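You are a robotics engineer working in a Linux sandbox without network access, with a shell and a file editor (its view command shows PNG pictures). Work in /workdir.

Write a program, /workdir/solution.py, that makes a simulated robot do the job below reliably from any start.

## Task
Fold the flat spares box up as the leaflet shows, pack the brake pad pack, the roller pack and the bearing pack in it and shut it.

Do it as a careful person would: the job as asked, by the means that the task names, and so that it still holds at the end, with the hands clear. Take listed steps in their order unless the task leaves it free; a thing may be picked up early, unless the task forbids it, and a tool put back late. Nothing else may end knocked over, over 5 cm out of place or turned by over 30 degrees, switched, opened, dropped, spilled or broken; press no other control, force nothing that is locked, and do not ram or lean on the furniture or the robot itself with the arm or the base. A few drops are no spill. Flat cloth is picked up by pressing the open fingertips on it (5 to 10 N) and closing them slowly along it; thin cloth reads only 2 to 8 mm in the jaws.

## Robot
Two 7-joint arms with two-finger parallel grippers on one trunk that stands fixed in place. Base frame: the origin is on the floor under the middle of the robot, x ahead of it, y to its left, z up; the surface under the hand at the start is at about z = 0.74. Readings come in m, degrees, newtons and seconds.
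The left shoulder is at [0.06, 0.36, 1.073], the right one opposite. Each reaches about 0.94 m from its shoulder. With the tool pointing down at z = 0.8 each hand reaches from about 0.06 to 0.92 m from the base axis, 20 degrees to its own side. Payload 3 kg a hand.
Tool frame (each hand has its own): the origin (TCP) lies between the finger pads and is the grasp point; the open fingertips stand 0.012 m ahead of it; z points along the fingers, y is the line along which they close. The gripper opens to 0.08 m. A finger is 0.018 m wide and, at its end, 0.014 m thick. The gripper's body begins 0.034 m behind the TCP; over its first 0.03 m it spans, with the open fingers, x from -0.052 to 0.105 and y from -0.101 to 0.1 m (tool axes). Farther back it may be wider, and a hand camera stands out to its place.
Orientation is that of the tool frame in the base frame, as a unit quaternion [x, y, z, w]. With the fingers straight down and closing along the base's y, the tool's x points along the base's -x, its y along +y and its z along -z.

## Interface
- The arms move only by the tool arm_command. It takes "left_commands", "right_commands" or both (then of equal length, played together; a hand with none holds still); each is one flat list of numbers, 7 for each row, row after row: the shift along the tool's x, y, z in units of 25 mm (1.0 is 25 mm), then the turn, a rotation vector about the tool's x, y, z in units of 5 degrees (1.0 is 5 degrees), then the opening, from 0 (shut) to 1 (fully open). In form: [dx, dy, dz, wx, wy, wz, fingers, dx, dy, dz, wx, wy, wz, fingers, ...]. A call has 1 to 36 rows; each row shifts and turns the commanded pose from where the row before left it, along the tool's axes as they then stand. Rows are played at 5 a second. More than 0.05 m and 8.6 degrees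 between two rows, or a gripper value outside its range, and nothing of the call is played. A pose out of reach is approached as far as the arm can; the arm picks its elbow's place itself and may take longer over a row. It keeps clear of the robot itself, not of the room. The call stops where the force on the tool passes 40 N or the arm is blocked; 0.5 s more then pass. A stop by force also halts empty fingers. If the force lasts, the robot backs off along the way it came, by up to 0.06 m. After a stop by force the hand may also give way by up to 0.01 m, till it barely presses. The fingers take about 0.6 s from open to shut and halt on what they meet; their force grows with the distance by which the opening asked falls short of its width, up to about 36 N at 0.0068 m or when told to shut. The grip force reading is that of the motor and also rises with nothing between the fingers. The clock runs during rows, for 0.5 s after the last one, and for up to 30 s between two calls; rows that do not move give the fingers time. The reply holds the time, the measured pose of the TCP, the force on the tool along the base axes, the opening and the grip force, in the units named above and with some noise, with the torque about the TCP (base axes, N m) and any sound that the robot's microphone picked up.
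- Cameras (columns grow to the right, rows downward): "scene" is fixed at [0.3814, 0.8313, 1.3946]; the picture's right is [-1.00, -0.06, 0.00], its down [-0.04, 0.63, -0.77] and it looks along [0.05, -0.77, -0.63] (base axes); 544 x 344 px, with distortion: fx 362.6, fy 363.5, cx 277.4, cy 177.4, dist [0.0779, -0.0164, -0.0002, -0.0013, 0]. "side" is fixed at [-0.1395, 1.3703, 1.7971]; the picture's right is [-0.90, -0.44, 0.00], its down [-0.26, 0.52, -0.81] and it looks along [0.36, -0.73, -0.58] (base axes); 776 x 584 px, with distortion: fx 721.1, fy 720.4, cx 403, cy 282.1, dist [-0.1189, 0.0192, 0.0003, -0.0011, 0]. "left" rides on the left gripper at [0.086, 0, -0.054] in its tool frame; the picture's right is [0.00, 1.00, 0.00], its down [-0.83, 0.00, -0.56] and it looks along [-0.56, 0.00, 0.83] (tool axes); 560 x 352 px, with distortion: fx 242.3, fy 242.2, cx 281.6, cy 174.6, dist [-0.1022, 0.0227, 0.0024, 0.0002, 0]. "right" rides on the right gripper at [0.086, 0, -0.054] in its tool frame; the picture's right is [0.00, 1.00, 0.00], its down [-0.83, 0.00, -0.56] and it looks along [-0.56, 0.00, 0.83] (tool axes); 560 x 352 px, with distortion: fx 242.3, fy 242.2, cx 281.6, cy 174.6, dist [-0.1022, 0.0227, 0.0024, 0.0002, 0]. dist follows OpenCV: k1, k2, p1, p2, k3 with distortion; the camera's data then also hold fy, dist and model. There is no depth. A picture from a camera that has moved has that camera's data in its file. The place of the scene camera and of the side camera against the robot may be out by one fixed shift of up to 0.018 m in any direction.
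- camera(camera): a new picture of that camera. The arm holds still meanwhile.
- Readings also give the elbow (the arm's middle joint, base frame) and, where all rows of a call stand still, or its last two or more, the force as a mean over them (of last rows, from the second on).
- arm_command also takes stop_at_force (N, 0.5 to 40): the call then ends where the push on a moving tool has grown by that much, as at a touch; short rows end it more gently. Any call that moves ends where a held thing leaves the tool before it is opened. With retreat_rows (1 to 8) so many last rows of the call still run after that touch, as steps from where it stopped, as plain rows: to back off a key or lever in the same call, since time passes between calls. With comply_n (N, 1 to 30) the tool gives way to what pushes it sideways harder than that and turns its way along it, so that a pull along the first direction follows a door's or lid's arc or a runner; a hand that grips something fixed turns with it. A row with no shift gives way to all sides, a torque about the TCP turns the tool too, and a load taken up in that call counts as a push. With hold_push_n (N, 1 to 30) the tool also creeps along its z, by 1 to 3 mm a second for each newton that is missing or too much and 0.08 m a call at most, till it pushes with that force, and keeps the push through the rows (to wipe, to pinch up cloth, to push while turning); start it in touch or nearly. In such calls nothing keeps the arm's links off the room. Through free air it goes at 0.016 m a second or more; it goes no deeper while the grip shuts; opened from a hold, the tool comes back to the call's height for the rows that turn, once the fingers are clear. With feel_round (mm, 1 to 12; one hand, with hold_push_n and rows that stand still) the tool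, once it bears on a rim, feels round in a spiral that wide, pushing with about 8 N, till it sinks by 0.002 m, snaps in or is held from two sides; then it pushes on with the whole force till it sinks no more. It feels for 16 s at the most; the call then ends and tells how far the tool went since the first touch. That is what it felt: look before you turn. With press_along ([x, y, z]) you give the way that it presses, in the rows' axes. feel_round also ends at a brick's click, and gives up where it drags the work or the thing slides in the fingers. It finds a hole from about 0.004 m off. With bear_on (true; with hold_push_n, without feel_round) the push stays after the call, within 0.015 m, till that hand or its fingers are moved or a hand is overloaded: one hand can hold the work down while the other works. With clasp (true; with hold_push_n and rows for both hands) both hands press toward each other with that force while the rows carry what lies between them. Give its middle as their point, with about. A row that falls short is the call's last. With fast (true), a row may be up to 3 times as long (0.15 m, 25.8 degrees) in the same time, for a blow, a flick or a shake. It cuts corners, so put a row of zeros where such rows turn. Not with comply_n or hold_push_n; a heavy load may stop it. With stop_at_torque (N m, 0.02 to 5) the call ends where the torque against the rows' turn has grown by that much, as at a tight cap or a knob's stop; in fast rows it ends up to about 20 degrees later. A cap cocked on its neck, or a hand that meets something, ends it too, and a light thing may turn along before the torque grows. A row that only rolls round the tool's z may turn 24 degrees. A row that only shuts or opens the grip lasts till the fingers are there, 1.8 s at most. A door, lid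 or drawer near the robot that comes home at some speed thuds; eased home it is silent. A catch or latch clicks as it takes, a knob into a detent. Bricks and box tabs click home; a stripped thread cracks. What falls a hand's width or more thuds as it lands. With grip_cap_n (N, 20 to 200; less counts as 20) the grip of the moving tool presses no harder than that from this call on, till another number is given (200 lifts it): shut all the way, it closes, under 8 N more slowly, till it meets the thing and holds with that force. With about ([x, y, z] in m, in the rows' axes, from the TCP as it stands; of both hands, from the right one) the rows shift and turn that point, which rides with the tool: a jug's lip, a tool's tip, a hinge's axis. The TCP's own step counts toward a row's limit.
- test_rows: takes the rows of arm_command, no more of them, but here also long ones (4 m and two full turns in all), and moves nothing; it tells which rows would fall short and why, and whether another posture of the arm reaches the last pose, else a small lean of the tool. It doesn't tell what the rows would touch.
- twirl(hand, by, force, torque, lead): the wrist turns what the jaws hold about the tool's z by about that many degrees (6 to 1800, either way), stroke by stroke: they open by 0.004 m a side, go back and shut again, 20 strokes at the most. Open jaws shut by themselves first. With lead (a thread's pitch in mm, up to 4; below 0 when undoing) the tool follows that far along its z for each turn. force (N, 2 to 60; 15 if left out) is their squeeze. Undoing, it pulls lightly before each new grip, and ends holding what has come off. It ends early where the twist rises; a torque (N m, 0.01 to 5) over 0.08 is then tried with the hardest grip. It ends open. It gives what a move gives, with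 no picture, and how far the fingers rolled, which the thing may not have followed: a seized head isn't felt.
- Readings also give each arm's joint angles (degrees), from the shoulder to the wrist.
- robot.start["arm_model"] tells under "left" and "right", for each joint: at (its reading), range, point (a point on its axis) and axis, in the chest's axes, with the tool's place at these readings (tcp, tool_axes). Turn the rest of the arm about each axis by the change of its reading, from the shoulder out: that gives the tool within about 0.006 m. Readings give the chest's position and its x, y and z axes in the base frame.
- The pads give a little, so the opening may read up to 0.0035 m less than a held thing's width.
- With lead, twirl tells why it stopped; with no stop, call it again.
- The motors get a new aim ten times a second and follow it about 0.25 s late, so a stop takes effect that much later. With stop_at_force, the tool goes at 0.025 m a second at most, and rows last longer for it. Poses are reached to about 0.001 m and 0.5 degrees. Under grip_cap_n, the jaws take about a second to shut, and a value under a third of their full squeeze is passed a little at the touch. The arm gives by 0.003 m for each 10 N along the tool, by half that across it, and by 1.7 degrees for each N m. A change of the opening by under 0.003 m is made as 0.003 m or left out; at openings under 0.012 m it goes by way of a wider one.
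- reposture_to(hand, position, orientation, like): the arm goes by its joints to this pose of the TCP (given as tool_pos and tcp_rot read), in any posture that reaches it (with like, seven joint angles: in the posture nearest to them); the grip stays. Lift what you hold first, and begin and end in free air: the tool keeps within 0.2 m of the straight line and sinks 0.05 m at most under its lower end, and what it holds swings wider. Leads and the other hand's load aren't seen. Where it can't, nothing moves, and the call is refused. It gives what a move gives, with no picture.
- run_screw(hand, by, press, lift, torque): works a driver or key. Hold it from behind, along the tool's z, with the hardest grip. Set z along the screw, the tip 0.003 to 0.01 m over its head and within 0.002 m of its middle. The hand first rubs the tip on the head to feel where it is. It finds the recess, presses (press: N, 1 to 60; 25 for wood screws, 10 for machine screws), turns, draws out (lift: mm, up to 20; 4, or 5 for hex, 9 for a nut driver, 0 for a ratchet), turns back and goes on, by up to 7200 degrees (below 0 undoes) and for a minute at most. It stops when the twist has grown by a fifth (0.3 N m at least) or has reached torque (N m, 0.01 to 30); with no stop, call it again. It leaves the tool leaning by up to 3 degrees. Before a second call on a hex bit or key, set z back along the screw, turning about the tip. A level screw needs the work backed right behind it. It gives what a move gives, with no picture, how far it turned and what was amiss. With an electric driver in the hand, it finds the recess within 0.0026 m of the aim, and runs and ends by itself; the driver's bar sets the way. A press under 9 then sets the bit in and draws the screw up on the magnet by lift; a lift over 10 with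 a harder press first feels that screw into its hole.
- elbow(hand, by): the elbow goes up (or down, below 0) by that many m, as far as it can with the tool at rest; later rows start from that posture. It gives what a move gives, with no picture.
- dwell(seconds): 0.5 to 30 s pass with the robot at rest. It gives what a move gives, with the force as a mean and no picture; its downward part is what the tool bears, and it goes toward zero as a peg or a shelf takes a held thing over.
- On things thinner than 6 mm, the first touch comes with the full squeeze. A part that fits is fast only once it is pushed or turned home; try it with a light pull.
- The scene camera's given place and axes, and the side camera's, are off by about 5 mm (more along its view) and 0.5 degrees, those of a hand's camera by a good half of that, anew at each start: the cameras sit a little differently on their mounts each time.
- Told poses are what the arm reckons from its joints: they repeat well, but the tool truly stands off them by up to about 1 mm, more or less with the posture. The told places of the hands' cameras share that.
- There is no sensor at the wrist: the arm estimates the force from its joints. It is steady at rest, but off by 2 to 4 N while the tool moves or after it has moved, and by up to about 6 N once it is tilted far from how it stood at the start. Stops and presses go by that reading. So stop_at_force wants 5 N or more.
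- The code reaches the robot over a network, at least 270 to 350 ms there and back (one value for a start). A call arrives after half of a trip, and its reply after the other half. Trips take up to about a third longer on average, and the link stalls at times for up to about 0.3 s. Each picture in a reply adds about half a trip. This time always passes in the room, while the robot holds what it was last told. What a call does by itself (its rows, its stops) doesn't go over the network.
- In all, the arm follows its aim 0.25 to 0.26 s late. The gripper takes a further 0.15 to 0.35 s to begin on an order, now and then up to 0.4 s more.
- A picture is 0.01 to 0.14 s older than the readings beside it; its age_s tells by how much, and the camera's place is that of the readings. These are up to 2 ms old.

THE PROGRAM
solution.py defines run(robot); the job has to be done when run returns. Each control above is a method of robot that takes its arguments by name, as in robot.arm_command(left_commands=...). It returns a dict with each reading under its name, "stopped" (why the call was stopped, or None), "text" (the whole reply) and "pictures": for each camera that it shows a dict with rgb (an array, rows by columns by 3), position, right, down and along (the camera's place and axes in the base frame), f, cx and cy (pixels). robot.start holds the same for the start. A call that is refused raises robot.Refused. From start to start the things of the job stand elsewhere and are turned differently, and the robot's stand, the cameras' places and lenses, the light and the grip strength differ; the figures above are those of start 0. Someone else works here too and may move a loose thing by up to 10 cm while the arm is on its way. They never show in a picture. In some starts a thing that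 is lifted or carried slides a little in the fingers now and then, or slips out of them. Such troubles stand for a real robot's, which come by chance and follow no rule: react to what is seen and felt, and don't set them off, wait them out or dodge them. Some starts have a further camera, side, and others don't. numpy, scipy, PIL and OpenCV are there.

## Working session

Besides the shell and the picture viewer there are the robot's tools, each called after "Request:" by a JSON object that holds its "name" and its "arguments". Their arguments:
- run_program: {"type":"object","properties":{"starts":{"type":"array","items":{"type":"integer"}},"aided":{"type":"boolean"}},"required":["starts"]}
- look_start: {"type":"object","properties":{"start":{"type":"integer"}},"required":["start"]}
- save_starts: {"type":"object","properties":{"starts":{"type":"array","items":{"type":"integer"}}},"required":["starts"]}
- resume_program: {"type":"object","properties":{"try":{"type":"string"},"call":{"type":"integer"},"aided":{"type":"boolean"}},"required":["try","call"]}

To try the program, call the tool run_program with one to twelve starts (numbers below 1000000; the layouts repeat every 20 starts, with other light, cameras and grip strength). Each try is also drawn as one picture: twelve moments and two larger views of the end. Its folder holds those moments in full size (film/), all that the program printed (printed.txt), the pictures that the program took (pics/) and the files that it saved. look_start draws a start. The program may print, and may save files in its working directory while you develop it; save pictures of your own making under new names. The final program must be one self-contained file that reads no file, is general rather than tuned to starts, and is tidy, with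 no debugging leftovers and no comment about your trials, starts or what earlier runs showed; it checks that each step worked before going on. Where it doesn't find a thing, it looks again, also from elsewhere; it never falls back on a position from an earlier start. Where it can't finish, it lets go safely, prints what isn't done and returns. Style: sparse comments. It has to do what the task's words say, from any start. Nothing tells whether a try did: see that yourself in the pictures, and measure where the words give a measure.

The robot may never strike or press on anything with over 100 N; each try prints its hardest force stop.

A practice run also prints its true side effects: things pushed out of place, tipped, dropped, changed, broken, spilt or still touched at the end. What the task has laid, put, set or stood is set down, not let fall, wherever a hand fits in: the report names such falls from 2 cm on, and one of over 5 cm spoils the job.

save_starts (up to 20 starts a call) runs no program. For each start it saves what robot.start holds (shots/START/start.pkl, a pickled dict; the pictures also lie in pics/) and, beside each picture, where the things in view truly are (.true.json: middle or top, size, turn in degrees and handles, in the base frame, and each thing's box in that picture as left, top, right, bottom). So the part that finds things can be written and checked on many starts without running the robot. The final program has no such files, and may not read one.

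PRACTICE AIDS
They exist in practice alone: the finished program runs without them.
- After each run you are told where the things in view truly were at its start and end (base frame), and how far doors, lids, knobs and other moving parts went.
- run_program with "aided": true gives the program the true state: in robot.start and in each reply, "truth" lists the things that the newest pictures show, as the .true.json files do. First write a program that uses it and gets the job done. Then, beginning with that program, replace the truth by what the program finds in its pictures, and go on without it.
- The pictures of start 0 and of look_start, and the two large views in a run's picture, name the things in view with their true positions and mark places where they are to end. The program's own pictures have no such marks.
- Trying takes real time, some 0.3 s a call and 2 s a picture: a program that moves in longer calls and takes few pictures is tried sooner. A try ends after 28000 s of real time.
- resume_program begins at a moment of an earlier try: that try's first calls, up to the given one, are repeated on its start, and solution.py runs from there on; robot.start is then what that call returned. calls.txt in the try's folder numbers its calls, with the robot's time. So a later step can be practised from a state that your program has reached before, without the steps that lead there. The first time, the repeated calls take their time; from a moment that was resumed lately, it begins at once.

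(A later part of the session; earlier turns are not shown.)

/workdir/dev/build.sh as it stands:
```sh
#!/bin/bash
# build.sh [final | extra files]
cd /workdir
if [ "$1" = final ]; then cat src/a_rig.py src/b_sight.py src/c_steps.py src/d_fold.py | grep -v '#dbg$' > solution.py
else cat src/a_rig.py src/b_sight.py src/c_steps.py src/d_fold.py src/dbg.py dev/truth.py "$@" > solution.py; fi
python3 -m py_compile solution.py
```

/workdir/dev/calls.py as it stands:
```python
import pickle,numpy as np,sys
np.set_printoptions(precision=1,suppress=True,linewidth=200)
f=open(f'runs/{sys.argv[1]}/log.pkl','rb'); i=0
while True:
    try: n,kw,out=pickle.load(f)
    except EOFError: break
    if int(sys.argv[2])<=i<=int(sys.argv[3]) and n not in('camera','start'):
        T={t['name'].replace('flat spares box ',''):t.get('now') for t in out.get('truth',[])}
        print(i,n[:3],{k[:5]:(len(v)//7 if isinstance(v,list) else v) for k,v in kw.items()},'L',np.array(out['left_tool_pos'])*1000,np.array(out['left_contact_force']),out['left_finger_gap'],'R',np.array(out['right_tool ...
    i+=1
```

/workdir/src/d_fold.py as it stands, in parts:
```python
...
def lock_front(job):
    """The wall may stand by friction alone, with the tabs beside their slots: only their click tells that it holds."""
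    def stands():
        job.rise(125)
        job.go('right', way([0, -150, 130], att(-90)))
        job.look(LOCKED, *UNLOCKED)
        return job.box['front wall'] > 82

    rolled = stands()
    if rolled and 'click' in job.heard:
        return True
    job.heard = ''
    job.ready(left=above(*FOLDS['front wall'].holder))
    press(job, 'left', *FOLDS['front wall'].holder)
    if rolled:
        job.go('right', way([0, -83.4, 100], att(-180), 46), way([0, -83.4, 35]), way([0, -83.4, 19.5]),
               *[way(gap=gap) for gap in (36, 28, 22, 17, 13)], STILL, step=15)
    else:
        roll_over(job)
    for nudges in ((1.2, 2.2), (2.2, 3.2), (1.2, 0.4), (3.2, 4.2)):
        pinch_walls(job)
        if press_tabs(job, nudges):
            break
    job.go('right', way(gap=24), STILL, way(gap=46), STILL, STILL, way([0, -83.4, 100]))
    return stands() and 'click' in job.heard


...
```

```bash
cd /workdir; cut -c1-170 runs/108_start143/trace.txt; python3 dev/calls.py 108_start143 13 30 | cut -c1-230
```

```text
TLOOK [445.1  47.3  14.7] [np.float64(89.8), np.float64(69.7), np.float64(108.0)]
== lock c3 t579 56 10
TLOOK [445.1  47.3  14.7] [np.float64(89.8), np.float64(69.7), np.float64(108.0)]
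  press left [-0.4 -0.1  7.2] [ 2.2  3.6 25.6] 1.3
  restart stopped in row 1 (left hand): the force on the tool passed i
  ## pinched [0.1 0.7 2. ] 15.0 0 fw=90 iw=110 nbe=92 nfe=90 fbe=93 ffe=90 wt=70
[-0.5  0.4 -0.6] [-1.  -2.7  3.4] 8.9 
  tabs 1.2 [  1.3 -83.   11.9] [-7.3 -1.9 34.5] 14.3 5.3 
  ##  [-0.1 -0.3  1. ] 15.0 0 fw=90 iw=107 nbe=92 nfe=90 fbe=93 ffe=90 fs=88 wt=70
  tabs 2.2 [  0.8 -83.9  11.9] [-9.7  0.2 34.9] 13.899999999999999 3.3 
  ##  [-0.1 -0.3  2. ] 15.0 0 fw=90 iw=107 nbe=92 nfe=90 fbe=93 ffe=90 fs=88 wt=70
  restart stopped in row 3 (right hand): the held thing left the tool;
  restart stopped in row 1 (left hand): the force on the tool passed i
  ## pinched [-0.8  0.9  2. ] 15.0 0 fw=90 iw=110 nbe=92 nfe=90 nw=1 fbe=93 ffe=90 fw=1 fs=88 wt=70
[-0.5  0.6 -0.5] [ 2.3 -0.2  2.1] 8.9 
  tabs 2.2 [  1.4 -83.1  11.9] [-5.8  2.4 33.1] 15.0 8.2 
  ##  [-0.1 -0.3  1. ] 15.0 0 fw=90 iw=105 nbe=92 nfe=90 nw=1 fbe=93 ffe=90 fw=1 fs=88 wt=70
  restart stopped in row 3 (right hand): the held thing left the tool;
  tabs 3.2 [  0.9 -85.5  11.9] [-5.6 -1.4 33.7] 13.5 2.0 
  ##  [-1.6 -2.   1. ] 15.0 0 fw=90 iw=108 nbe=92 nfe=90 nw=1 fbe=93 ffe=90 fw=1 fs=88 wt=70
  ## pinched [-0.4 -1.2  2. ] 15.0 0 fw=90 iw=112 nbe=92 nfe=90 nw=1 fbe=93 ffe=90 fw=1 fs=88 wt=68
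[-0.3 -1.2 -0.3] [ 0.1 -4.2  3.1] 8.9 
  tabs 1.2 [  1.4 -84.5  11.9] [-4.9 -1.8 33.5] 14.8 7.6 
  ##  [-0.4 -1.2  1. ] 15.0 0 fw=90 iw=107 nbe=92 nfe=90 nw=1 fbe=93 ffe=90 fw=1 fs=88 wt=69
  tabs 0.4 [  0.7 -85.3  11.8] [-7.4 -4.1 33.2] 14.1 4.4 
  ##  [-1.6 -2.   1. ] 14.0 0 fw=90 iw=107 nbe=92 nfe=90 nw=1 fbe=93 ffe=90 fw=1 fs=88 wt=70
  restart stopped in row 2 (right hand): the held thing left the tool;
  ## pinched [-0.6 -2.2  2. ] 15.0 0 fw=90 iw=110 nbe=92 nfe=90 nw=1 fbe=92 ffe=90 fw=1 fs=88 wt=70
[-0.1 -1.7 -0.1] [-0.4 -5.4  2. ] 8.9 
  tabs 3.2 [  1.5 -85.7  11.8] [-8.2  0.9 32.8] 14.3 5.2 
  ##  [-0.6 -2.2  2. ] 15.0 0 fw=90 iw=107 nbe=92 nfe=90 nw=1 fbe=92 ffe=90 fw=1 fs=88 wt=70
  restart stopped in row 3 (right hand): the held thing left the tool;
  tabs 4.2 [  0.9 -86.5  12.1] [-10.6   4.8  34. ] 13.5 1.8 
  ##  [-0.6 -2.2  2. ] 14.0 0 bw=-1 fw=90 iw=108 nbe=92 nfe=90 nw=1 fbe=92 ffe=90 fw=1 fs=88 wt=70
TLOOK [444.5  44.2  14.4] [np.float64(51.5), np.float64(51.2), np.float64(64.9)]
>> Not done yet: lock.
TLOOK [444.5  44.3  14.4] [np.float64(51.5), np.float64(51.2), np.float64(64.9)]
  press left [ 0.5 -0.3  8.2] [ 0.7  3.9 24.6] 0.7999999999999999
  ## stood [-0.5 -0.2  2. ] 14.0 0 fw=90 iw=64 nbe=92 nfe=90 nw=1 ns=88 fbe=92 ffe=90 fw=1 fs=88 wt=51
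  ## astride [ 0.4 -0.5  2. ] 15.0 0 fw=90 iw=64 nbe=92 nfe=90 nw=1 ns=88 fbe=92 ffe=90 fw=1 fs=88 wt=51
  ## over [ 0.4 -0.5  2. ] 15.0 1 fw=89 iw=64 nbe=92 nfe=90 nw=1 ns=88 fbe=92 ffe=90 fw=1 fs=88 wt=52
  restart stopped in row 14 (right hand): the held thing left the tool
  ## pinched [0.7 0.5 2. ] 14.0 0 fw=90 iw=109 nbe=92 nfe=90 nw=1 ns=88 fbe=92 ffe=90 fw=1 fs=89 wt=72
[0.9 0.7 0.5] [-1.3  3.7  5. ] 8.9 
  tabs 1.2 [  1.8 -84.    9.2] [-9.7  0.  35.4] 12.9 0.1 click, click
  ##  [0.7 0.5 2. ] 14.0 0 fw=90 iw=86 nbe=92 nfe=90 nw=1 ns=88 fbe=92 ffe=90 fw=1 fs=90 wt=94
TLOOK [444.4  44.8  14.3] [np.float64(89.5), np.float64(92.9), np.float64(86.3)]
>> click, click [89.5, 92.9, 86.3]
13 arm {'right': 25} L [402.5 208.5 756.3] [ 1.3  3.5 25.4] 0.0764 R [465.2 -33.3 771.2] [0.4 0.3 3.5] 0.0129 [89.7, 69.8, 107.2]  
14 arm {'right': 5, 'grip_': 200} L [402.7 208.2 756.7] [2.6 0.5 1.4] 0.0764 R [465.5 -33.3 770.9] [-1.1 -2.6  3.3] 0.0089 [90.0, 70.2, 109.9]  stopped in row 1 (left hand): the force 
15 arm {'left_': 2} L [402.7 208.3 756.3] [ 0.3  1.2 23.2] 0.0764 R [465.6 -33.1 770.9] [ 0.2 -2.8  3.3] 0.0089 [90.0, 70.0, 110.1]  
16 arm {'right': 6, 'grip_': 200} L [402.7 208.3 756.2] [ 0.7  1.1 23.2] 0.0764 R [465.6 -33.1 770.9] [-0.3 -2.9  3.4] 0.0089 [90.0, 69.9, 110.2]  
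17 arm {'right': 5} L [402.7 208.3 756.3] [ 0.8  0.9 23.1] 0.0764 R [465.6 -33.1 771.2] [-2.7  0.6  2.5] 0.0133 [89.7, 69.8, 106.5]  
18 arm {'right': 13} L [402.7 208.3 756.3] [ 1.4  0.5 22.5] 0.0764 R [466.6 -31.1 763.9] [-2.2  0.3 19.3] 0.0144 [89.7, 69.9, 106.6]  
19 arm {'right': 3} L [402.7 208.3 756.3] [ 1.5  0.6 22.4] 0.0764 R [466.7 -31.1 763.8] [-4.4 -1.6 26.7] 0.0143 [89.7, 70.0, 106.6]  
20 arm {'right': 3} L [402.7 208.3 756.3] [ 1.8  0.5 22.2] 0.0764 R [466.8 -31.1 763.8] [-5.9 -2.9 31.9] 0.0143 [89.7, 70.1, 106.6]  
21 arm {'right': 2} L [402.7 208.3 756.3] [ 1.9  0.5 22.1] 0.0764 R [466.8 -31.1 763.8] [-6.6 -3.7 34.5] 0.0143 [89.7, 70.1, 106.6]  
22 arm {'right': 6} L [402.8 208.  756.3] [ 1.5 -0.1 22.8] 0.0764 R [466.  -31.6 767.1] [-0.8  5.5  2.9] 0.0141 [89.7, 69.8, 107.0]  
23 arm {'right': 10} L [402.8 208.  756.3] [ 1.8 -0.3 22.6] 0.0764 R [466.2 -32.2 764. ] [-3.8  2.9 17.3] 0.0139 [89.7, 69.9, 107.2]  
24 arm {'right': 3} L [402.8 208.  756.3] [ 2.1 -0.3 22.3] 0.0764 R [466.3 -32.2 763.9] [-6.   0.7 24.8] 0.0139 [89.7, 70.0, 107.2]  
25 arm {'right': 3} L [402.8 208.  756.3] [ 2.5 -0.4 22. ] 0.0764 R [466.4 -32.2 763.8] [-8.8 -1.4 32.2] 0.0139 [89.7, 70.1, 107.2]  
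26 arm {'right': 2} L [402.8 208.  756.3] [ 2.6 -0.4 22.1] 0.0764 R [466.5 -32.2 763.8] [-9.4 -2.3 34.9] 0.0139 [89.7, 70.1, 107.2]  
27 arm {'right': 6} L [402.9 207.8 756.3] [ 1.6 -0.8 22.9] 0.0764 R [466.2 -32.3 767.3] [-0.1  6.9  0.2] 0.0139 [89.7, 69.8, 107.6]  
28 arm {'right': 3} L [402.8 207.9 756.7] [ 2.  -0.4  2.8] 0.0762 R [466.1 -33.1 771.6] [-0.7  0.9  2.6] 0.0129 [89.7, 69.8, 107.1]  stopped in row 3 (right hand): the held 
29 arm {'left_': 2} L [402.8 207.9 756.3] [ 0.8  1.4 23.1] 0.0762 R [465.7 -33.2 771.7] [-0.9  1.   3. ] 0.0129 [89.7, 69.8, 106.7]  
30 arm {'right': 3} L [402.8 207.9 756.3] [ 0.7  1.3 23.2] 0.0762 R [465.6 -33.4 770.7] [1.  3.9 2.1] 0.0133 [89.7, 69.8, 106.7]  
```

```bash
cd /workdir; for f in $(grep -l '^  tabs [0-9]' runs/*/trace.txt); do echo -n "$f: "; grep -E '^  tabs [0-9]|## pinched.*wt=' $f | awk '{ if ($1=="##") {match($0,/wt=[0-9]+/); printf "[%s] ", substr($0,RSTART,RLENGTH)} else printf "%s%s ", $2, ($0 ~ /click/ ? "*" : "")}'; echo; done | cut -c6-150
```

```text
072_start0/trace.txt: [wt=58] 8.1* 
072_start11/trace.txt: [wt=59] 8.5 [wt=14] 
072_start12/trace.txt: [wt=59] 8.3 8.7* 
073_start11/trace.txt: [wt=58] 1.2* 
074_start0/trace.txt: [wt=58] 1.2* 
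074_start11/trace.txt: [wt=71] [wt=69] 1.2 2.2 0.4 3.0 1.2 [wt=69] 1.2 2.2 0.4* 
074_start12/trace.txt: [wt=58] 1.2* 
074_start18/trace.txt: [wt=59] 1.2 2.2* 
074_start2/trace.txt: [wt=60] 1.2* 
081_start0/trace.txt: [wt=58] 1.2* 
081_start11/trace.txt: [wt=59] 1.2* 
081_start12/trace.txt: [wt=59] 1.2 2.2* 
081_start13/trace.txt: [wt=58] 1.2 2.2* 
081_start14/trace.txt: [wt=58] 1.2* 
081_start15/trace.txt: [wt=58] 1.2 2.2* 
081_start17/trace.txt: [wt=59] 1.2* 
084_start19/trace.txt: [wt=58] 1.2* 
086_start19/trace.txt: [wt=58] 1.2 2.2* 
087_start21/trace.txt: [wt=71] 1.2* 
087_start22/trace.txt: [wt=59] 1.2* 
087_start23/trace.txt: [wt=58] 1.2* 
087_start24/trace.txt: [wt=59] 1.2* 
087_start25/trace.txt: [wt=58] 1.2 2.2* 
087_start26/trace.txt: [wt=60] 1.2 2.2* 
087_start27/trace.txt: [wt=58] 1.2* 
087_start28/trace.txt: [wt=58] 1.2* 
087_start29/trace.txt: [wt=60] 1.2* 
087_start30/trace.txt: [wt=62] 1.2* 
091_start24/trace.txt: [wt=58] 1.2 2.2* 
093_start110/trace.txt: [wt=59] 1.2* 
093_start116/trace.txt: [wt=71] 1.2* 
106_start143/trace.txt: [wt=71] 1.2* 
108_start143/trace.txt: [wt=70] 1.2 2.2 [wt=70] 2.2 3.2 [wt=68] 1.2 0.4 [wt=70] 3.2 4.2 [wt=72] 1.2* 
```

```bash
cd /workdir; sed -i 's/for nudges in ((1.2, 2.2), (2.2, 3.2), (1.2, 0.4), (3.2, 4.2)):/for nudges in ((1.2, 2.2), (2.2, 3.2, 0.4)):/' src/d_fold.py; dev/build.sh final; grep -c . solution.py; grep -n 'log(\|show(\|#dbg' solution.py; python3 -m pyflakes solution.py 2>/dev/null | head; cp solution.py dev/final_109.py
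```

```text
1249
262:        self.log = np.log(self.rgb + 12)
```

Request:
{"name": "run_program", "arguments": {"starts": [160,161,162,163,164,165,166,167,168,169]}}

```text
start 160: the program ran to its end; ended at 1021 s after 441 calls; force stops 0; side effects: none; picture: runs/109_start160/film.png
truly, at the start (base frame, m): flat spares box middle [0.424, 0.101, 0.741], turned 28.0 degrees; brake pad pack middle [0.5, -0.187, 0.75], turned 162.0 degrees; flat spares box inside top [0.424, 0.102, 0.743], turned 28.0 degrees; roller pack middle [0.398, -0.166, 0.75], turned -122.0 degrees; bearing pack middle [0.308, -0.127, 0.749], turned -135.0 degrees; leaflet middle [0.738, 0.221, 0.873], turned -100.0 degrees; flat spares box right side middle [0.528, 0.157, 0.741], turned to 0.0 degrees (shut 90.0, open 0.0); flat spares box right front ear middle [0.582, 0.057, 0.741], turned to -0.0 degrees (shut 90.0, open 0.0); flat spares box right back ear middle [0.475, 0.256, 0.741], turned to 0.0 degrees (shut 90.0, open 0.0); flat spares box front wall middle [0.478, 0.001, 0.741], turned to -0.0 degrees (shut 90.0, open 0.0); flat spares box back wall middle [0.371, 0.2, 0.741], turned to -0.0 degrees (shut 90.0, open 0.0); flat spares box wall top middle [0.492, -0.025, 0.741], turned to -0.0 degrees (shut 90.0, open 0.0); flat spares box right lid wing middle [0.413, 0.349, 0.741], turned to 0.0 degrees (shut 90.0, open 0.0); flat spares box inner wall middle [0.506, -0.051, 0.741], turned to -0.0 degrees (shut 90.0, open 0.0); flat spares box left front ear middle [0.374, -0.054, 0.741], turned to -0.0 degrees (shut 90.0, open 0.0); flat spares box lid middle [0.32, 0.295, 0.741], turned to 0.0 degrees (shut 90.0, open 0.0)
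truly, at the end (base frame, m): flat spares box middle [0.48, 0.01, 0.741], turned 8.0 degrees; brake pad pack middle [0.511, -0.01, 0.753], turned -82.0 degrees; flat spares box inside top [0.48, 0.012, 0.743], turned 8.0 degrees; roller pack middle [0.441, -0.013, 0.753], turned -173.0 degrees; bearing pack middle [0.474, 0.056, 0.752], turned -82.0 degrees; flat spares box wall top middle [0.492, -0.072, 0.794], turned to 91.0 degrees (shut 90.0, open 0.0); flat spares box front wall middle [0.492, -0.076, 0.768], turned to 89.5 degrees (shut 90.0, open 0.0); flat spares box inner wall middle [0.492, -0.069, 0.768], turned to 89.4 degrees (shut 90.0, open 0.0); flat spares box lid flap middle [0.491, -0.065, 0.77], turned to 85.2 degrees (shut 90.0, open 0.0); flat spares box left front ear middle [0.43, -0.081, 0.768], turned to 89.6 degrees (shut 90.0, open 0.0); flat spares box right front ear middle [0.554, -0.064, 0.768], turned to 89.6 degrees (shut 90.0, open 0.0); flat spares box lid middle [0.479, 0.017, 0.793], turned to 93.2 degrees (shut 90.0, open 0.0); flat spares box left lid wing middle [0.394, 0.002, 0.773], turned to 90.6 degrees (shut 90.0, open 0.0); flat spares box right lid wing middle [0.566, 0.026, 0.773], turned to 88.6 degrees (shut 90.0, open 0.0); flat spares box left side middle [0.39, -0.002, 0.768], turned to 89.4 degrees (shut 90.0, open 0.0); flat spares box right side middle [0.571, 0.023, 0.768], turned to 89.4 degrees (shut 90.0, open 0.0)
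truly, parts that move: flat spares box right side turns from 90 (shut) to 0 (open) degrees: 0 at the start, 0 to 155.8 on the way, 89.4 at the end; flat spares box right front ear turns from 90 (shut) to 0 (open) degrees: -0 at the start, -61.9 to 137.4 on the way, 89.6 at the end; flat spares box right back ear turns from 90 (shut) to 0 (open) degrees: 0 at the start, -61.5 to 157.3 on the way, 89.6 at the end; flat spares box front wall turns from 90 (shut) to 0 (open) degrees: -0 at the start, -0 to 91.1 on the way, 89.5 at the end; flat spares box back wall turns from 90 (shut) to 0 (open) degrees: -0 at the start, -1 to 90.5 on the way, 87.7 at the end; flat spares box wall top turns from 90 (shut) to 0 (open) degrees: -0 at the start, -1 to 91.1 on the way, 91 at the end; flat spares box right lid wing turns from 90 (shut) to 0 (open) degrees: 0 at the start, 0 to 149.6 on the way, 88.6 at the end; flat spares box inner wall turns from 90 (shut) to 0 (open) degrees: -0 at the start, -0.7 to 120.5 on the way, 89.4 at the end
The box is folded, packed and shut.

start 161: the program ran to its end; ended at 1135 s after 508 calls; force stops 2, the hardest at 40 N; side effects: none; picture: runs/109_start161/film.png
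truly, at the start (base frame, m): flat spares box middle [0.468, 0.262, 0.741], turned -5.0 degrees; brake pad pack middle [0.381, -0.174, 0.75], turned 15.0 degrees; flat spares box inside top [0.468, 0.263, 0.743], turned -5.0 degrees; roller pack middle [0.529, -0.141, 0.75], turned -27.0 degrees; bearing pack middle [0.407, -0.078, 0.749], turned 32.0 degrees; flat spares box front wall middle [0.458, 0.149, 0.741], turned to -0.0 degrees (shut 90.0, open 0.0); flat spares box wall top middle [0.455, 0.119, 0.741], turned to -0.0 degrees (shut 90.0, open 0.0); flat spares box left side middle [0.35, 0.272, 0.741], turned to 0.0 degrees (shut 90.0, open 0.0); flat spares box right side middle [0.586, 0.251, 0.741], turned to 0.0 degrees (shut 90.0, open 0.0); flat spares box inner wall middle [0.452, 0.09, 0.741], turned to -0.0 degrees (shut 90.0, open 0.0); flat spares box left front ear middle [0.34, 0.16, 0.741], turned to -0.0 degrees (shut 90.0, open 0.0); flat spares box right front ear middle [0.575, 0.139, 0.741], turned to -0.0 degrees (shut 90.0, open 0.0); flat spares box back wall middle [0.478, 0.374, 0.741], turned to -0.0 degrees (shut 90.0, open 0.0); flat spares box left back ear middle [0.361, 0.384, 0.741], turned to 0.0 degrees (shut 90.0, open 0.0); flat spares box right back ear middle [0.596, 0.363, 0.741], turned to 0.0 degrees (shut 90.0, open 0.0); leaflet middle [0.751, 0.251, 0.873], turned -102.0 degrees
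truly, at the end (base frame, m): flat spares box middle [0.481, 0.01, 0.741], turned 8.0 degrees; brake pad pack middle [0.511, -0.014, 0.753], turned 97.0 degrees; flat spares box inside top [0.481, 0.011, 0.743], turned 8.0 degrees; roller pack middle [0.442, -0.014, 0.753], turned -171.0 degrees; bearing pack middle [0.474, 0.055, 0.752], turned 98.0 degrees; flat spares box wall top middle [0.493, -0.073, 0.794], turned to 92.8 degrees (shut 90.0, open 0.0); flat spares box front wall middle [0.493, -0.076, 0.768], turned to 89.5 degrees (shut 90.0, open 0.0); flat spares box inner wall middle [0.492, -0.07, 0.768], turned to 87.4 degrees (shut 90.0, open 0.0); flat spares box lid flap middle [0.492, -0.065, 0.77], turned to 85.5 degrees (shut 90.0, open 0.0); flat spares box left front ear middle [0.431, -0.082, 0.768], turned to 89.6 degrees (shut 90.0, open 0.0); flat spares box right front ear middle [0.554, -0.064, 0.768], turned to 89.6 degrees (shut 90.0, open 0.0); flat spares box lid middle [0.48, 0.017, 0.793], turned to 93.2 degrees (shut 90.0, open 0.0); flat spares box left lid wing middle [0.394, 0.001, 0.773], turned to 90.3 degrees (shut 90.0, open 0.0); flat spares box right lid wing middle [0.567, 0.026, 0.773], turned to 88.5 degrees (shut 90.0, open 0.0); flat spares box left side middle [0.39, -0.003, 0.768], turned to 89.7 degrees (shut 90.0, open 0.0); flat spares box right side middle [0.572, 0.023, 0.768], turned to 89.6 degrees (shut 90.0, open 0.0)
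truly, parts that move: flat spares box front wall turns from 90 (shut) to 0 (open) degrees: -0 at the start, -0 to 91.1 on the way, 89.5 at the end; flat spares box wall top turns from 90 (shut) to 0 (open) degrees: -0 at the start, -0.2 to 94.5 on the way, 92.8 at the end; flat spares box left side turns from 90 (shut) to 0 (open) degrees: 0 at the start, 0 to 158 on the way, 89.7 at the end; flat spares box right side turns from 90 (shut) to 0 (open) degrees: 0 at the start, 0 to 156.4 on the way, 89.6 at the end; flat spares box inner wall turns from 90 (shut) to 0 (open) degrees: -0 at the start, -0.6 to 111.2 on the way, 87.4 at the end; flat spares box left front ear turns from 90 (shut) to 0 (open) degrees: -0 at the start, -69.2 to 138.6 on the way, 89.6 at the end; flat spares box right front ear turns from 90 (shut) to 0 (open) degrees: -0 at the start, -64 to 137.9 on the way, 89.6 at the end; flat spares box back wall turns from 90 (shut) to 0 (open) degrees: -0 at the start, -0.7 to 90.5 on the way, 87.7 at the end
Not done yet: slide the blank within reach of both hands (stopped in row 28 (left hand): the force on the tool passed its limit at 40 N (the readings are from after the stop); the commanded pose is now the measured one).
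Not done yet: lock the inner wall.
The box is folded, packed and shut.

start 162: the program ran to its end; ended at 1009 s after 454 calls; force stops 0; side effects: none; picture: runs/109_start162/film.png
truly, at the start (base frame, m): flat spares box middle [0.449, 0.109, 0.741], turned -1.0 degrees; brake pad pack middle [0.438, -0.238, 0.75], turned -107.0 degrees; flat spares box inside top [0.449, 0.111, 0.743], turned -1.0 degrees; roller pack middle [0.619, -0.097, 0.75], turned -84.0 degrees; bearing pack middle [0.553, -0.288, 0.749], turned -136.0 degrees; flat spares box right back ear middle [0.569, 0.221, 0.741], turned to 0.0 degrees (shut 90.0, open 0.0); flat spares box right side middle [0.568, 0.108, 0.741], turned to 0.0 degrees (shut 90.0, open 0.0); flat spares box back wall middle [0.451, 0.223, 0.741], turned to -0.0 degrees (shut 90.0, open 0.0); flat spares box inner wall middle [0.448, -0.063, 0.741], turned to -0.0 degrees (shut 90.0, open 0.0); flat spares box right lid wing middle [0.559, 0.333, 0.741], turned to 0.0 degrees (shut 90.0, open 0.0); flat spares box wall top middle [0.448, -0.034, 0.741], turned to -0.0 degrees (shut 90.0, open 0.0); flat spares box lid middle [0.452, 0.331, 0.741], turned to 0.0 degrees (shut 90.0, open 0.0); flat spares box right front ear middle [0.566, -0.004, 0.741], turned to -0.0 degrees (shut 90.0, open 0.0); flat spares box front wall middle [0.448, -0.004, 0.741], turned to -0.0 degrees (shut 90.0, open 0.0); leaflet middle [0.822, 0.07, 0.873], turned -86.0 degrees; flat spares box left back ear middle [0.333, 0.223, 0.741], turned to 0.0 degrees (shut 90.0, open 0.0)
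truly, at the end (base frame, m): flat spares box middle [0.481, 0.008, 0.741], turned 8.0 degrees; brake pad pack middle [0.511, -0.013, 0.753], turned -82.0 degrees; flat spares box inside top [0.481, 0.009, 0.743], turned 8.0 degrees; roller pack middle [0.442, -0.014, 0.753], turned -170.0 degrees; bearing pack middle [0.474, 0.055, 0.752], turned -82.0 degrees; flat spares box wall top middle [0.493, -0.075, 0.794], turned to 91.4 degrees (shut 90.0, open 0.0); flat spares box front wall middle [0.493, -0.078, 0.768], turned to 89.5 degrees (shut 90.0, open 0.0); flat spares box inner wall middle [0.492, -0.072, 0.768], turned to 88.9 degrees (shut 90.0, open 0.0); flat spares box lid flap middle [0.492, -0.067, 0.77], turned to 85.5 degrees (shut 90.0, open 0.0); flat spares box left front ear middle [0.431, -0.084, 0.768], turned to 89.6 degrees (shut 90.0, open 0.0); flat spares box right front ear middle [0.555, -0.066, 0.768], turned to 89.6 degrees (shut 90.0, open 0.0); flat spares box lid middle [0.48, 0.015, 0.793], turned to 93.1 degrees (shut 90.0, open 0.0); flat spares box left lid wing middle [0.394, -0.001, 0.773], turned to 90.0 degrees (shut 90.0, open 0.0); flat spares box right lid wing middle [0.567, 0.024, 0.773], turned to 89.3 degrees (shut 90.0, open 0.0); flat spares box left side middle [0.39, -0.005, 0.768], turned to 89.5 degrees (shut 90.0, open 0.0); flat spares box right side middle [0.572, 0.021, 0.768], turned to 89.5 degrees (shut 90.0, open 0.0)
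truly, parts that move: flat spares box right back ear turns from 90 (shut) to 0 (open) degrees: 0 at the start, -61.6 to 157.1 on the way, 89.5 at the end; flat spares box right side turns from 90 (shut) to 0 (open) degrees: 0 at the start, 0 to 156.2 on the way, 89.5 at the end; flat spares box back wall turns from 90 (shut) to 0 (open) degrees: -0 at the start, -0.3 to 90.5 on the way, 87.7 at the end; flat spares box inner wall turns from 90 (shut) to 0 (open) degrees: -0 at the start, -1.1 to 121.3 on the way, 88.9 at the end; flat spares box right lid wing turns from 90 (shut) to 0 (open) degrees: 0 at the start, 0 to 151.4 on the way, 89.3 at the end; flat spares box wall top turns from 90 (shut) to 0 (open) degrees: -0 at the start, -0.2 to 92.8 on the way, 91.4 at the end; flat spares box lid turns from 90 (shut) to 0 (open) degrees: 0 at the start, -1.2 to 93.2 on the way, 93.1 at the end; flat spares box right front ear turns from 90 (shut) to 0 (open) degrees: -0 at the start, -63.2 to 139.3 on the way, 89.6 at the end
Not done yet: fold up the front wall.
The box is folded, packed and shut.

start 163: the program ran to its end; ended at 923 s after 414 calls; force stops 0; side effects: none; picture: runs/109_start163/film.png
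truly, at the start (base frame, m): flat spares box middle [0.412, 0.055, 0.741], turned 7.0 degrees; brake pad pack middle [0.333, -0.18, 0.75], turned 125.0 degrees; flat spares box inside top [0.411, 0.057, 0.743], turned 7.0 degrees; roller pack middle [0.462, -0.253, 0.75], turned 105.0 degrees; bearing pack middle [0.593, -0.128, 0.749], turned 89.0 degrees; leaflet middle [0.751, 0.285, 0.873], turned -78.0 degrees; flat spares box right back ear middle [0.514, 0.182, 0.741], turned to 0.0 degrees (shut 90.0, open 0.0); flat spares box right side middle [0.529, 0.071, 0.741], turned to 0.0 degrees (shut 90.0, open 0.0); flat spares box inner wall middle [0.434, -0.116, 0.741], turned to -0.0 degrees (shut 90.0, open 0.0); flat spares box right lid wing middle [0.489, 0.292, 0.741], turned to 0.0 degrees (shut 90.0, open 0.0); flat spares box wall top middle [0.43, -0.087, 0.741], turned to -0.0 degrees (shut 90.0, open 0.0); flat spares box right front ear middle [0.543, -0.041, 0.741], turned to -0.0 degrees (shut 90.0, open 0.0); flat spares box back wall middle [0.397, 0.168, 0.741], turned to -0.0 degrees (shut 90.0, open 0.0); flat spares box front wall middle [0.426, -0.057, 0.741], turned to -0.0 degrees (shut 90.0, open 0.0); flat spares box left front ear middle [0.309, -0.072, 0.741], turned to -0.0 degrees (shut 90.0, open 0.0); flat spares box lid middle [0.383, 0.275, 0.741], turned to 0.0 degrees (shut 90.0, open 0.0)
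truly, at the end (base frame, m): flat spares box middle [0.48, 0.007, 0.741], turned 8.0 degrees; brake pad pack middle [0.511, -0.014, 0.753], turned 98.0 degrees; flat spares box inside top [0.48, 0.008, 0.743], turned 8.0 degrees; roller pack middle [0.443, -0.014, 0.753], turned 9.0 degrees; bearing pack middle [0.474, 0.057, 0.752], turned 99.0 degrees; flat spares box wall top middle [0.492, -0.076, 0.794], turned to 91.5 degrees (shut 90.0, open 0.0); flat spares box front wall middle [0.492, -0.079, 0.768], turned to 89.5 degrees (shut 90.0, open 0.0); flat spares box lid flap middle [0.491, -0.068, 0.771], turned to 85.6 degrees (shut 90.0, open 0.0); flat spares box inner wall middle [0.491, -0.073, 0.768], turned to 89.0 degrees (shut 90.0, open 0.0); flat spares box right front ear middle [0.554, -0.067, 0.768], turned to 89.6 degrees (shut 90.0, open 0.0); flat spares box left front ear middle [0.43, -0.085, 0.768], turned to 89.6 degrees (shut 90.0, open 0.0); flat spares box lid middle [0.479, 0.014, 0.794], turned to 92.8 degrees (shut 90.0, open 0.0); flat spares box right lid wing middle [0.566, 0.023, 0.773], turned to 89.4 degrees (shut 90.0, open 0.0); flat spares box left lid wing middle [0.393, -0.002, 0.773], turned to 90.1 degrees (shut 90.0, open 0.0); flat spares box right side middle [0.571, 0.02, 0.768], turned to 89.5 degrees (shut 90.0, open 0.0); flat spares box left side middle [0.389, -0.007, 0.768], turned to 89.5 degrees (shut 90.0, open 0.0)
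truly, parts that move: flat spares box right back ear turns from 90 (shut) to 0 (open) degrees: 0 at the start, -61.1 to 160.6 on the way, 89.5 at the end; flat spares box right side turns from 90 (shut) to 0 (open) degrees: 0 at the start, 0 to 156.3 on the way, 89.5 at the end; flat spares box inner wall turns from 90 (shut) to 0 (open) degrees: -0 at the start, -0.7 to 120.9 on the way, 89 at the end; flat spares box right lid wing turns from 90 (shut) to 0 (open) degrees: 0 at the start, 0 to 151.5 on the way, 89.4 at the end; flat spares box wall top turns from 90 (shut) to 0 (open) degrees: -0 at the start, -0.9 to 92.3 on the way, 91.5 at the end; flat spares box right front ear turns from 90 (shut) to 0 (open) degrees: -0 at the start, -63.7 to 137.6 on the way, 89.6 at the end; flat spares box back wall turns from 90 (shut) to 0 (open) degrees: -0 at the start, -1.3 to 90.5 on the way, 87.6 at the end; flat spares box front wall turns from 90 (shut) to 0 (open) degrees: -0 at the start, -0.1 to 91.2 on the way, 89.5 at the end
The box is folded, packed and shut.

start 164: the program ran to its end; ended at 969 s after 440 calls; force stops 0; side effects: none; picture: runs/109_start164/film.png
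truly, at the start (base frame, m): flat spares box middle [0.491, 0.104, 0.741], turned -5.0 degrees; brake pad pack middle [0.353, -0.164, 0.75], turned 145.0 degrees; flat spares box inside top [0.491, 0.106, 0.743], turned -5.0 degrees; roller pack middle [0.375, -0.283, 0.75], turned -162.0 degrees; bearing pack middle [0.473, -0.189, 0.749], turned -166.0 degrees; leaflet middle [0.776, 0.161, 0.873], turned -98.0 degrees; flat spares box right side middle [0.608, 0.094, 0.741], turned to 0.0 degrees (shut 90.0, open 0.0); flat spares box right back ear middle [0.618, 0.206, 0.741], turned to 0.0 degrees (shut 90.0, open 0.0); flat spares box back wall middle [0.501, 0.217, 0.741], turned to -0.0 degrees (shut 90.0, open 0.0); flat spares box right front ear middle [0.598, -0.018, 0.741], turned to -0.0 degrees (shut 90.0, open 0.0); flat spares box right lid wing middle [0.618, 0.318, 0.741], turned to 0.0 degrees (shut 90.0, open 0.0); flat spares box front wall middle [0.48, -0.008, 0.741], turned to -0.0 degrees (shut 90.0, open 0.0); flat spares box lid middle [0.511, 0.325, 0.741], turned to 0.0 degrees (shut 90.0, open 0.0); flat spares box left side middle [0.373, 0.115, 0.741], turned to 0.0 degrees (shut 90.0, open 0.0); flat spares box left back ear middle [0.383, 0.227, 0.741], turned to 0.0 degrees (shut 90.0, open 0.0); flat spares box wall top middle [0.478, -0.038, 0.741], turned to -0.0 degrees (shut 90.0, open 0.0)
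truly, at the end (base frame, m): flat spares box middle [0.481, 0.008, 0.741], turned 8.0 degrees; brake pad pack middle [0.51, -0.013, 0.753], turned 98.0 degrees; flat spares box inside top [0.48, 0.009, 0.743], turned 8.0 degrees; roller pack middle [0.442, -0.015, 0.753], turned -172.0 degrees; bearing pack middle [0.473, 0.054, 0.752], turned -172.0 degrees; flat spares box wall top middle [0.492, -0.075, 0.794], turned to 92.6 degrees (shut 90.0, open 0.0); flat spares box front wall middle [0.493, -0.078, 0.768], turned to 89.5 degrees (shut 90.0, open 0.0); flat spares box lid flap middle [0.491, -0.067, 0.771], turned to 85.9 degrees (shut 90.0, open 0.0); flat spares box inner wall middle [0.492, -0.071, 0.768], turned to 87.5 degrees (shut 90.0, open 0.0); flat spares box left front ear middle [0.431, -0.084, 0.768], turned to 89.6 degrees (shut 90.0, open 0.0); flat spares box right front ear middle [0.554, -0.066, 0.768], turned to 89.6 degrees (shut 90.0, open 0.0); flat spares box lid middle [0.48, 0.015, 0.794], turned to 93.0 degrees (shut 90.0, open 0.0); flat spares box left lid wing middle [0.394, -0.001, 0.773], turned to 90.1 degrees (shut 90.0, open 0.0); flat spares box right lid wing middle [0.566, 0.024, 0.773], turned to 89.8 degrees (shut 90.0, open 0.0); flat spares box left side middle [0.39, -0.005, 0.768], turned to 89.6 degrees (shut 90.0, open 0.0); flat spares box right side middle [0.571, 0.021, 0.768], turned to 89.6 degrees (shut 90.0, open 0.0)
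truly, parts that move: flat spares box right side turns from 90 (shut) to 0 (open) degrees: 0 at the start, 0 to 156.4 on the way, 89.6 at the end; flat spares box right back ear turns from 90 (shut) to 0 (open) degrees: 0 at the start, -62.3 to 160.4 on the way, 89.5 at the end; flat spares box back wall turns from 90 (shut) to 0 (open) degrees: -0 at the start, -1.3 to 90.5 on the way, 87.6 at the end; flat spares box right front ear turns from 90 (shut) to 0 (open) degrees: -0 at the start, -63.8 to 137.3 on the way, 89.6 at the end; flat spares box right lid wing turns from 90 (shut) to 0 (open) degrees: 0 at the start, 0 to 151.7 on the way, 89.8 at the end; flat spares box front wall turns from 90 (shut) to 0 (open) degrees: -0 at the start, -0 to 91.2 on the way, 89.5 at the end; flat spares box lid turns from 90 (shut) to 0 (open) degrees: 0 at the start, -1 to 93 on the way, 93 at the end; flat spares box left side turns from 90 (shut) to 0 (open) degrees: 0 at the start, 0 to 157.6 on the way, 89.6 at the end
Not done yet: fold up the far side wall.
The box is folded, packed and shut.

start 165: the program ran to its end; ended at 1004 s after 460 calls; force stops 0; side effects: none; picture: runs/109_start165/film.png
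truly, at the start (base frame, m): flat spares box middle [0.439, 0.104, 0.741], turned -6.0 degrees; brake pad pack middle [0.663, -0.103, 0.75], turned 98.0 degrees; flat spares box inside top [0.439, 0.106, 0.743], turned -6.0 degrees; roller pack middle [0.383, -0.188, 0.75], turned -46.0 degrees; bearing pack middle [0.543, -0.196, 0.749], turned 156.0 degrees; flat spares box inner wall middle [0.422, -0.067, 0.741], turned to -0.0 degrees (shut 90.0, open 0.0); flat spares box wall top middle [0.425, -0.038, 0.741], turned to -0.0 degrees (shut 90.0, open 0.0); leaflet middle [0.721, 0.184, 0.873], turned -87.0 degrees; flat spares box back wall middle [0.451, 0.217, 0.741], turned to -0.0 degrees (shut 90.0, open 0.0); flat spares box right back ear middle [0.568, 0.204, 0.741], turned to 0.0 degrees (shut 90.0, open 0.0); flat spares box front wall middle [0.428, -0.009, 0.741], turned to -0.0 degrees (shut 90.0, open 0.0); flat spares box right side middle [0.557, 0.092, 0.741], turned to 0.0 degrees (shut 90.0, open 0.0); flat spares box right front ear middle [0.545, -0.02, 0.741], turned to -0.0 degrees (shut 90.0, open 0.0); flat spares box lid middle [0.461, 0.324, 0.741], turned to 0.0 degrees (shut 90.0, open 0.0); flat spares box right lid wing middle [0.569, 0.317, 0.741], turned to 0.0 degrees (shut 90.0, open 0.0); flat spares box left back ear middle [0.333, 0.228, 0.741], turned to 0.0 degrees (shut 90.0, open 0.0)
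truly, at the end (base frame, m): flat spares box middle [0.482, 0.012, 0.741], turned 8.0 degrees; brake pad pack middle [0.511, -0.008, 0.753], turned 98.0 degrees; flat spares box inside top [0.481, 0.014, 0.743], turned 8.0 degrees; roller pack middle [0.444, -0.009, 0.753], turned -172.0 degrees; bearing pack middle [0.475, 0.059, 0.752], turned -173.0 degrees; flat spares box wall top middle [0.493, -0.07, 0.794], turned to 91.0 degrees (shut 90.0, open 0.0); flat spares box front wall middle [0.494, -0.074, 0.768], turned to 89.5 degrees (shut 90.0, open 0.0); flat spares box inner wall middle [0.493, -0.067, 0.768], turned to 89.1 degrees (shut 90.0, open 0.0); flat spares box lid flap middle [0.492, -0.062, 0.77], turned to 85.7 degrees (shut 90.0, open 0.0); flat spares box left front ear middle [0.431, -0.079, 0.768], turned to 89.6 degrees (shut 90.0, open 0.0); flat spares box right front ear middle [0.555, -0.062, 0.768], turned to 89.6 degrees (shut 90.0, open 0.0); flat spares box lid middle [0.481, 0.019, 0.793], turned to 93.1 degrees (shut 90.0, open 0.0); flat spares box left lid wing middle [0.395, 0.004, 0.773], turned to 89.3 degrees (shut 90.0, open 0.0); flat spares box right lid wing middle [0.568, 0.028, 0.773], turned to 89.5 degrees (shut 90.0, open 0.0); flat spares box left side middle [0.391, 0.0, 0.768], turned to 89.4 degrees (shut 90.0, open 0.0); flat spares box right side middle [0.573, 0.025, 0.768], turned to 89.4 degrees (shut 90.0, open 0.0)
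truly, parts that move: flat spares box inner wall turns from 90 (shut) to 0 (open) degrees: -0 at the start, -0.8 to 121.3 on the way, 89.1 at the end; flat spares box wall top turns from 90 (shut) to 0 (open) degrees: -0 at the start, -1.1 to 91.3 on the way, 91 at the end; flat spares box back wall turns from 90 (shut) to 0 (open) degrees: -0 at the start, -1.1 to 90.5 on the way, 87.6 at the end; flat spares box right back ear turns from 90 (shut) to 0 (open) degrees: 0 at the start, -62 to 157.4 on the way, 89.5 at the end; flat spares box front wall turns from 90 (shut) to 0 (open) degrees: -0 at the start, -0.2 to 91.4 on the way, 89.5 at the end; flat spares box right side turns from 90 (shut) to 0 (open) degrees: 0 at the start, 0 to 156.2 on the way, 89.4 at the end; flat spares box right front ear turns from 90 (shut) to 0 (open) degrees: -0 at the start, -63.3 to 136.7 on the way, 89.6 at the end; flat spares box lid turns from 90 (shut) to 0 (open) degrees: 0 at the start, -1.1 to 93.2 on the way, 93.1 at the end
Not done yet: fold up the far side wall.
The box is folded, packed and shut.

start 166: the program ran to its end; ended at 1036 s after 470 calls; force stops 0; side effects: none; picture: runs/109_start166/film.png
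truly, at the start (base frame, m): flat spares box middle [0.466, 0.101, 0.741], turned -1.0 degrees; brake pad pack middle [0.499, -0.216, 0.75], turned 54.0 degrees; flat spares box inside top [0.466, 0.102, 0.743], turned -1.0 degrees; roller pack middle [0.345, -0.142, 0.75], turned -88.0 degrees; bearing pack middle [0.258, -0.203, 0.749], turned -64.0 degrees; flat spares box right side middle [0.584, 0.098, 0.741], turned to 0.0 degrees (shut 90.0, open 0.0); flat spares box right back ear middle [0.587, 0.211, 0.741], turned to 0.0 degrees (shut 90.0, open 0.0); flat spares box back wall middle [0.469, 0.214, 0.741], turned to -0.0 degrees (shut 90.0, open 0.0); leaflet middle [0.79, 0.177, 0.873], turned -87.0 degrees; flat spares box right front ear middle [0.582, -0.014, 0.741], turned to -0.0 degrees (shut 90.0, open 0.0); flat spares box front wall middle [0.464, -0.013, 0.741], turned to -0.0 degrees (shut 90.0, open 0.0); flat spares box right lid wing middle [0.579, 0.323, 0.741], turned to 0.0 degrees (shut 90.0, open 0.0); flat spares box lid middle [0.471, 0.322, 0.741], turned to 0.0 degrees (shut 90.0, open 0.0); flat spares box wall top middle [0.463, -0.042, 0.741], turned to -0.0 degrees (shut 90.0, open 0.0); flat spares box left side middle [0.348, 0.103, 0.741], turned to 0.0 degrees (shut 90.0, open 0.0); flat spares box left back ear middle [0.351, 0.216, 0.741], turned to 0.0 degrees (shut 90.0, open 0.0)
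truly, at the end (base frame, m): flat spares box middle [0.481, 0.009, 0.741], turned 8.0 degrees; brake pad pack middle [0.513, -0.014, 0.753], turned 98.0 degrees; flat spares box inside top [0.481, 0.011, 0.743], turned 8.0 degrees; roller pack middle [0.445, -0.014, 0.753], turned -174.0 degrees; bearing pack middle [0.475, 0.055, 0.752], turned 9.0 degrees; flat spares box wall top middle [0.493, -0.074, 0.794], turned to 91.6 degrees (shut 90.0, open 0.0); flat spares box front wall middle [0.493, -0.077, 0.768], turned to 89.5 degrees (shut 90.0, open 0.0); flat spares box inner wall middle [0.492, -0.07, 0.768], turned to 88.8 degrees (shut 90.0, open 0.0); flat spares box lid flap middle [0.492, -0.066, 0.77], turned to 85.2 degrees (shut 90.0, open 0.0); flat spares box left front ear middle [0.431, -0.083, 0.768], turned to 89.6 degrees (shut 90.0, open 0.0); flat spares box right front ear middle [0.555, -0.065, 0.768], turned to 89.6 degrees (shut 90.0, open 0.0); flat spares box lid middle [0.48, 0.016, 0.793], turned to 93.3 degrees (shut 90.0, open 0.0); flat spares box left lid wing middle [0.394, 0.0, 0.772], turned to 90.6 degrees (shut 90.0, open 0.0); flat spares box right lid wing middle [0.566, 0.025, 0.772], turned to 89.5 degrees (shut 90.0, open 0.0); flat spares box left side middle [0.39, -0.004, 0.768], turned to 89.5 degrees (shut 90.0, open 0.0); flat spares box right side middle [0.572, 0.022, 0.768], turned to 89.5 degrees (shut 90.0, open 0.0)
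truly, parts that move: flat spares box right side turns from 90 (shut) to 0 (open) degrees: 0 at the start, 0 to 155.8 on the way, 89.5 at the end; flat spares box right back ear turns from 90 (shut) to 0 (open) degrees: 0 at the start, -61.1 to 158.7 on the way, 89.5 at the end; flat spares box back wall turns from 90 (shut) to 0 (open) degrees: -0 at the start, -1.3 to 90.5 on the way, 87.7 at the end; flat spares box right front ear turns from 90 (shut) to 0 (open) degrees: -0 at the start, -62 to 137.9 on the way, 89.6 at the end; flat spares box front wall turns from 90 (shut) to 0 (open) degrees: -0 at the start, -0 to 91.2 on the way, 89.5 at the end; flat spares box right lid wing turns from 90 (shut) to 0 (open) degrees: 0 at the start, 0 to 151.5 on the way, 89.5 at the end; flat spares box lid turns from 90 (shut) to 0 (open) degrees: 0 at the start, -1.1 to 93.4 on the way, 93.3 at the end; flat spares box wall top turns from 90 (shut) to 0 (open) degrees: -0 at the start, -0.7 to 91.7 on the way, 91.6 at the end
Not done yet: move the roller pack out of the way (the roller pack is not in the fingers).
Not done yet: fold up the near wing.
The box is folded, packed and shut.

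start 167: the program ran to its end; ended at 1020 s after 455 calls; force stops 0; side effects: none; picture: runs/109_start167/film.png
truly, at the start (base frame, m): flat spares box middle [0.466, 0.185, 0.741], turned -32.0 degrees; brake pad pack middle [0.453, -0.246, 0.75], turned 30.0 degrees; flat spares box inside top [0.467, 0.186, 0.743], turned -32.0 degrees; roller pack middle [0.372, -0.147, 0.75], turned -93.0 degrees; bearing pack middle [0.587, -0.13, 0.749], turned 125.0 degrees; flat spares box right side middle [0.566, 0.122, 0.741], turned to 0.0 degrees (shut 90.0, open 0.0); flat spares box right back ear middle [0.626, 0.217, 0.741], turned to 0.0 degrees (shut 90.0, open 0.0); flat spares box back wall middle [0.527, 0.281, 0.741], turned to -0.0 degrees (shut 90.0, open 0.0); flat spares box right front ear middle [0.506, 0.027, 0.741], turned to -0.0 degrees (shut 90.0, open 0.0); flat spares box right lid wing middle [0.677, 0.318, 0.741], turned to 0.0 degrees (shut 90.0, open 0.0); flat spares box front wall middle [0.406, 0.089, 0.741], turned to -0.0 degrees (shut 90.0, open 0.0); flat spares box lid middle [0.584, 0.372, 0.741], turned to 0.0 degrees (shut 90.0, open 0.0); leaflet middle [0.835, 0.12, 0.873], turned -85.0 degrees; flat spares box left side middle [0.366, 0.248, 0.741], turned to 0.0 degrees (shut 90.0, open 0.0); flat spares box left back ear middle [0.427, 0.343, 0.741], turned to 0.0 degrees (shut 90.0, open 0.0); flat spares box wall top middle [0.39, 0.064, 0.741], turned to -0.0 degrees (shut 90.0, open 0.0)
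truly, at the end (base frame, m): flat spares box middle [0.482, 0.009, 0.741], turned 8.0 degrees; brake pad pack middle [0.512, -0.013, 0.753], turned 99.0 degrees; flat spares box inside top [0.482, 0.011, 0.743], turned 8.0 degrees; roller pack middle [0.442, -0.012, 0.753], turned -172.0 degrees; bearing pack middle [0.475, 0.057, 0.752], turned -172.0 degrees; flat spares box wall top middle [0.494, -0.074, 0.794], turned to 91.4 degrees (shut 90.0, open 0.0); flat spares box front wall middle [0.494, -0.077, 0.768], turned to 89.5 degrees (shut 90.0, open 0.0); flat spares box lid flap middle [0.493, -0.066, 0.771], turned to 86.0 degrees (shut 90.0, open 0.0); flat spares box inner wall middle [0.493, -0.07, 0.768], turned to 88.8 degrees (shut 90.0, open 0.0); flat spares box left front ear middle [0.432, -0.083, 0.768], turned to 89.6 degrees (shut 90.0, open 0.0); flat spares box right front ear middle [0.555, -0.065, 0.768], turned to 89.6 degrees (shut 90.0, open 0.0); flat spares box lid middle [0.481, 0.016, 0.794], turned to 92.7 degrees (shut 90.0, open 0.0); flat spares box left lid wing middle [0.395, 0.0, 0.773], turned to 89.4 degrees (shut 90.0, open 0.0); flat spares box right lid wing middle [0.568, 0.025, 0.773], turned to 89.3 degrees (shut 90.0, open 0.0); flat spares box left side middle [0.391, -0.004, 0.768], turned to 89.6 degrees (shut 90.0, open 0.0); flat spares box right side middle [0.573, 0.022, 0.768], turned to 89.6 degrees (shut 90.0, open 0.0)
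truly, parts that move: flat spares box right side turns from 90 (shut) to 0 (open) degrees: 0 at the start, 0 to 156 on the way, 89.6 at the end; flat spares box right back ear turns from 90 (shut) to 0 (open) degrees: 0 at the start, -61.4 to 156.9 on the way, 89.5 at the end; flat spares box back wall turns from 90 (shut) to 0 (open) degrees: -0 at the start, -0.2 to 90.5 on the way, 87.6 at the end; flat spares box right front ear turns from 90 (shut) to 0 (open) degrees: -0 at the start, -62.6 to 137.3 on the way, 89.6 at the end; flat spares box right lid wing turns from 90 (shut) to 0 (open) degrees: 0 at the start, 0 to 151.1 on the way, 89.3 at the end; flat spares box front wall turns from 90 (shut) to 0 (open) degrees: -0 at the start, -0 to 91.2 on the way, 89.5 at the end; flat spares box lid turns from 90 (shut) to 0 (open) degrees: 0 at the start, -1.2 to 92.8 on the way, 92.7 at the end; flat spares box left side turns from 90 (shut) to 0 (open) degrees: 0 at the start, 0 to 156.5 on the way, 89.6 at the end
Not done yet: slide the blank within reach of both hands.
The box is folded, packed and shut.

start 168: the program ran to its end; ended at 1036 s after 472 calls; force stops 0; side effects: none; picture: runs/109_start168/film.png
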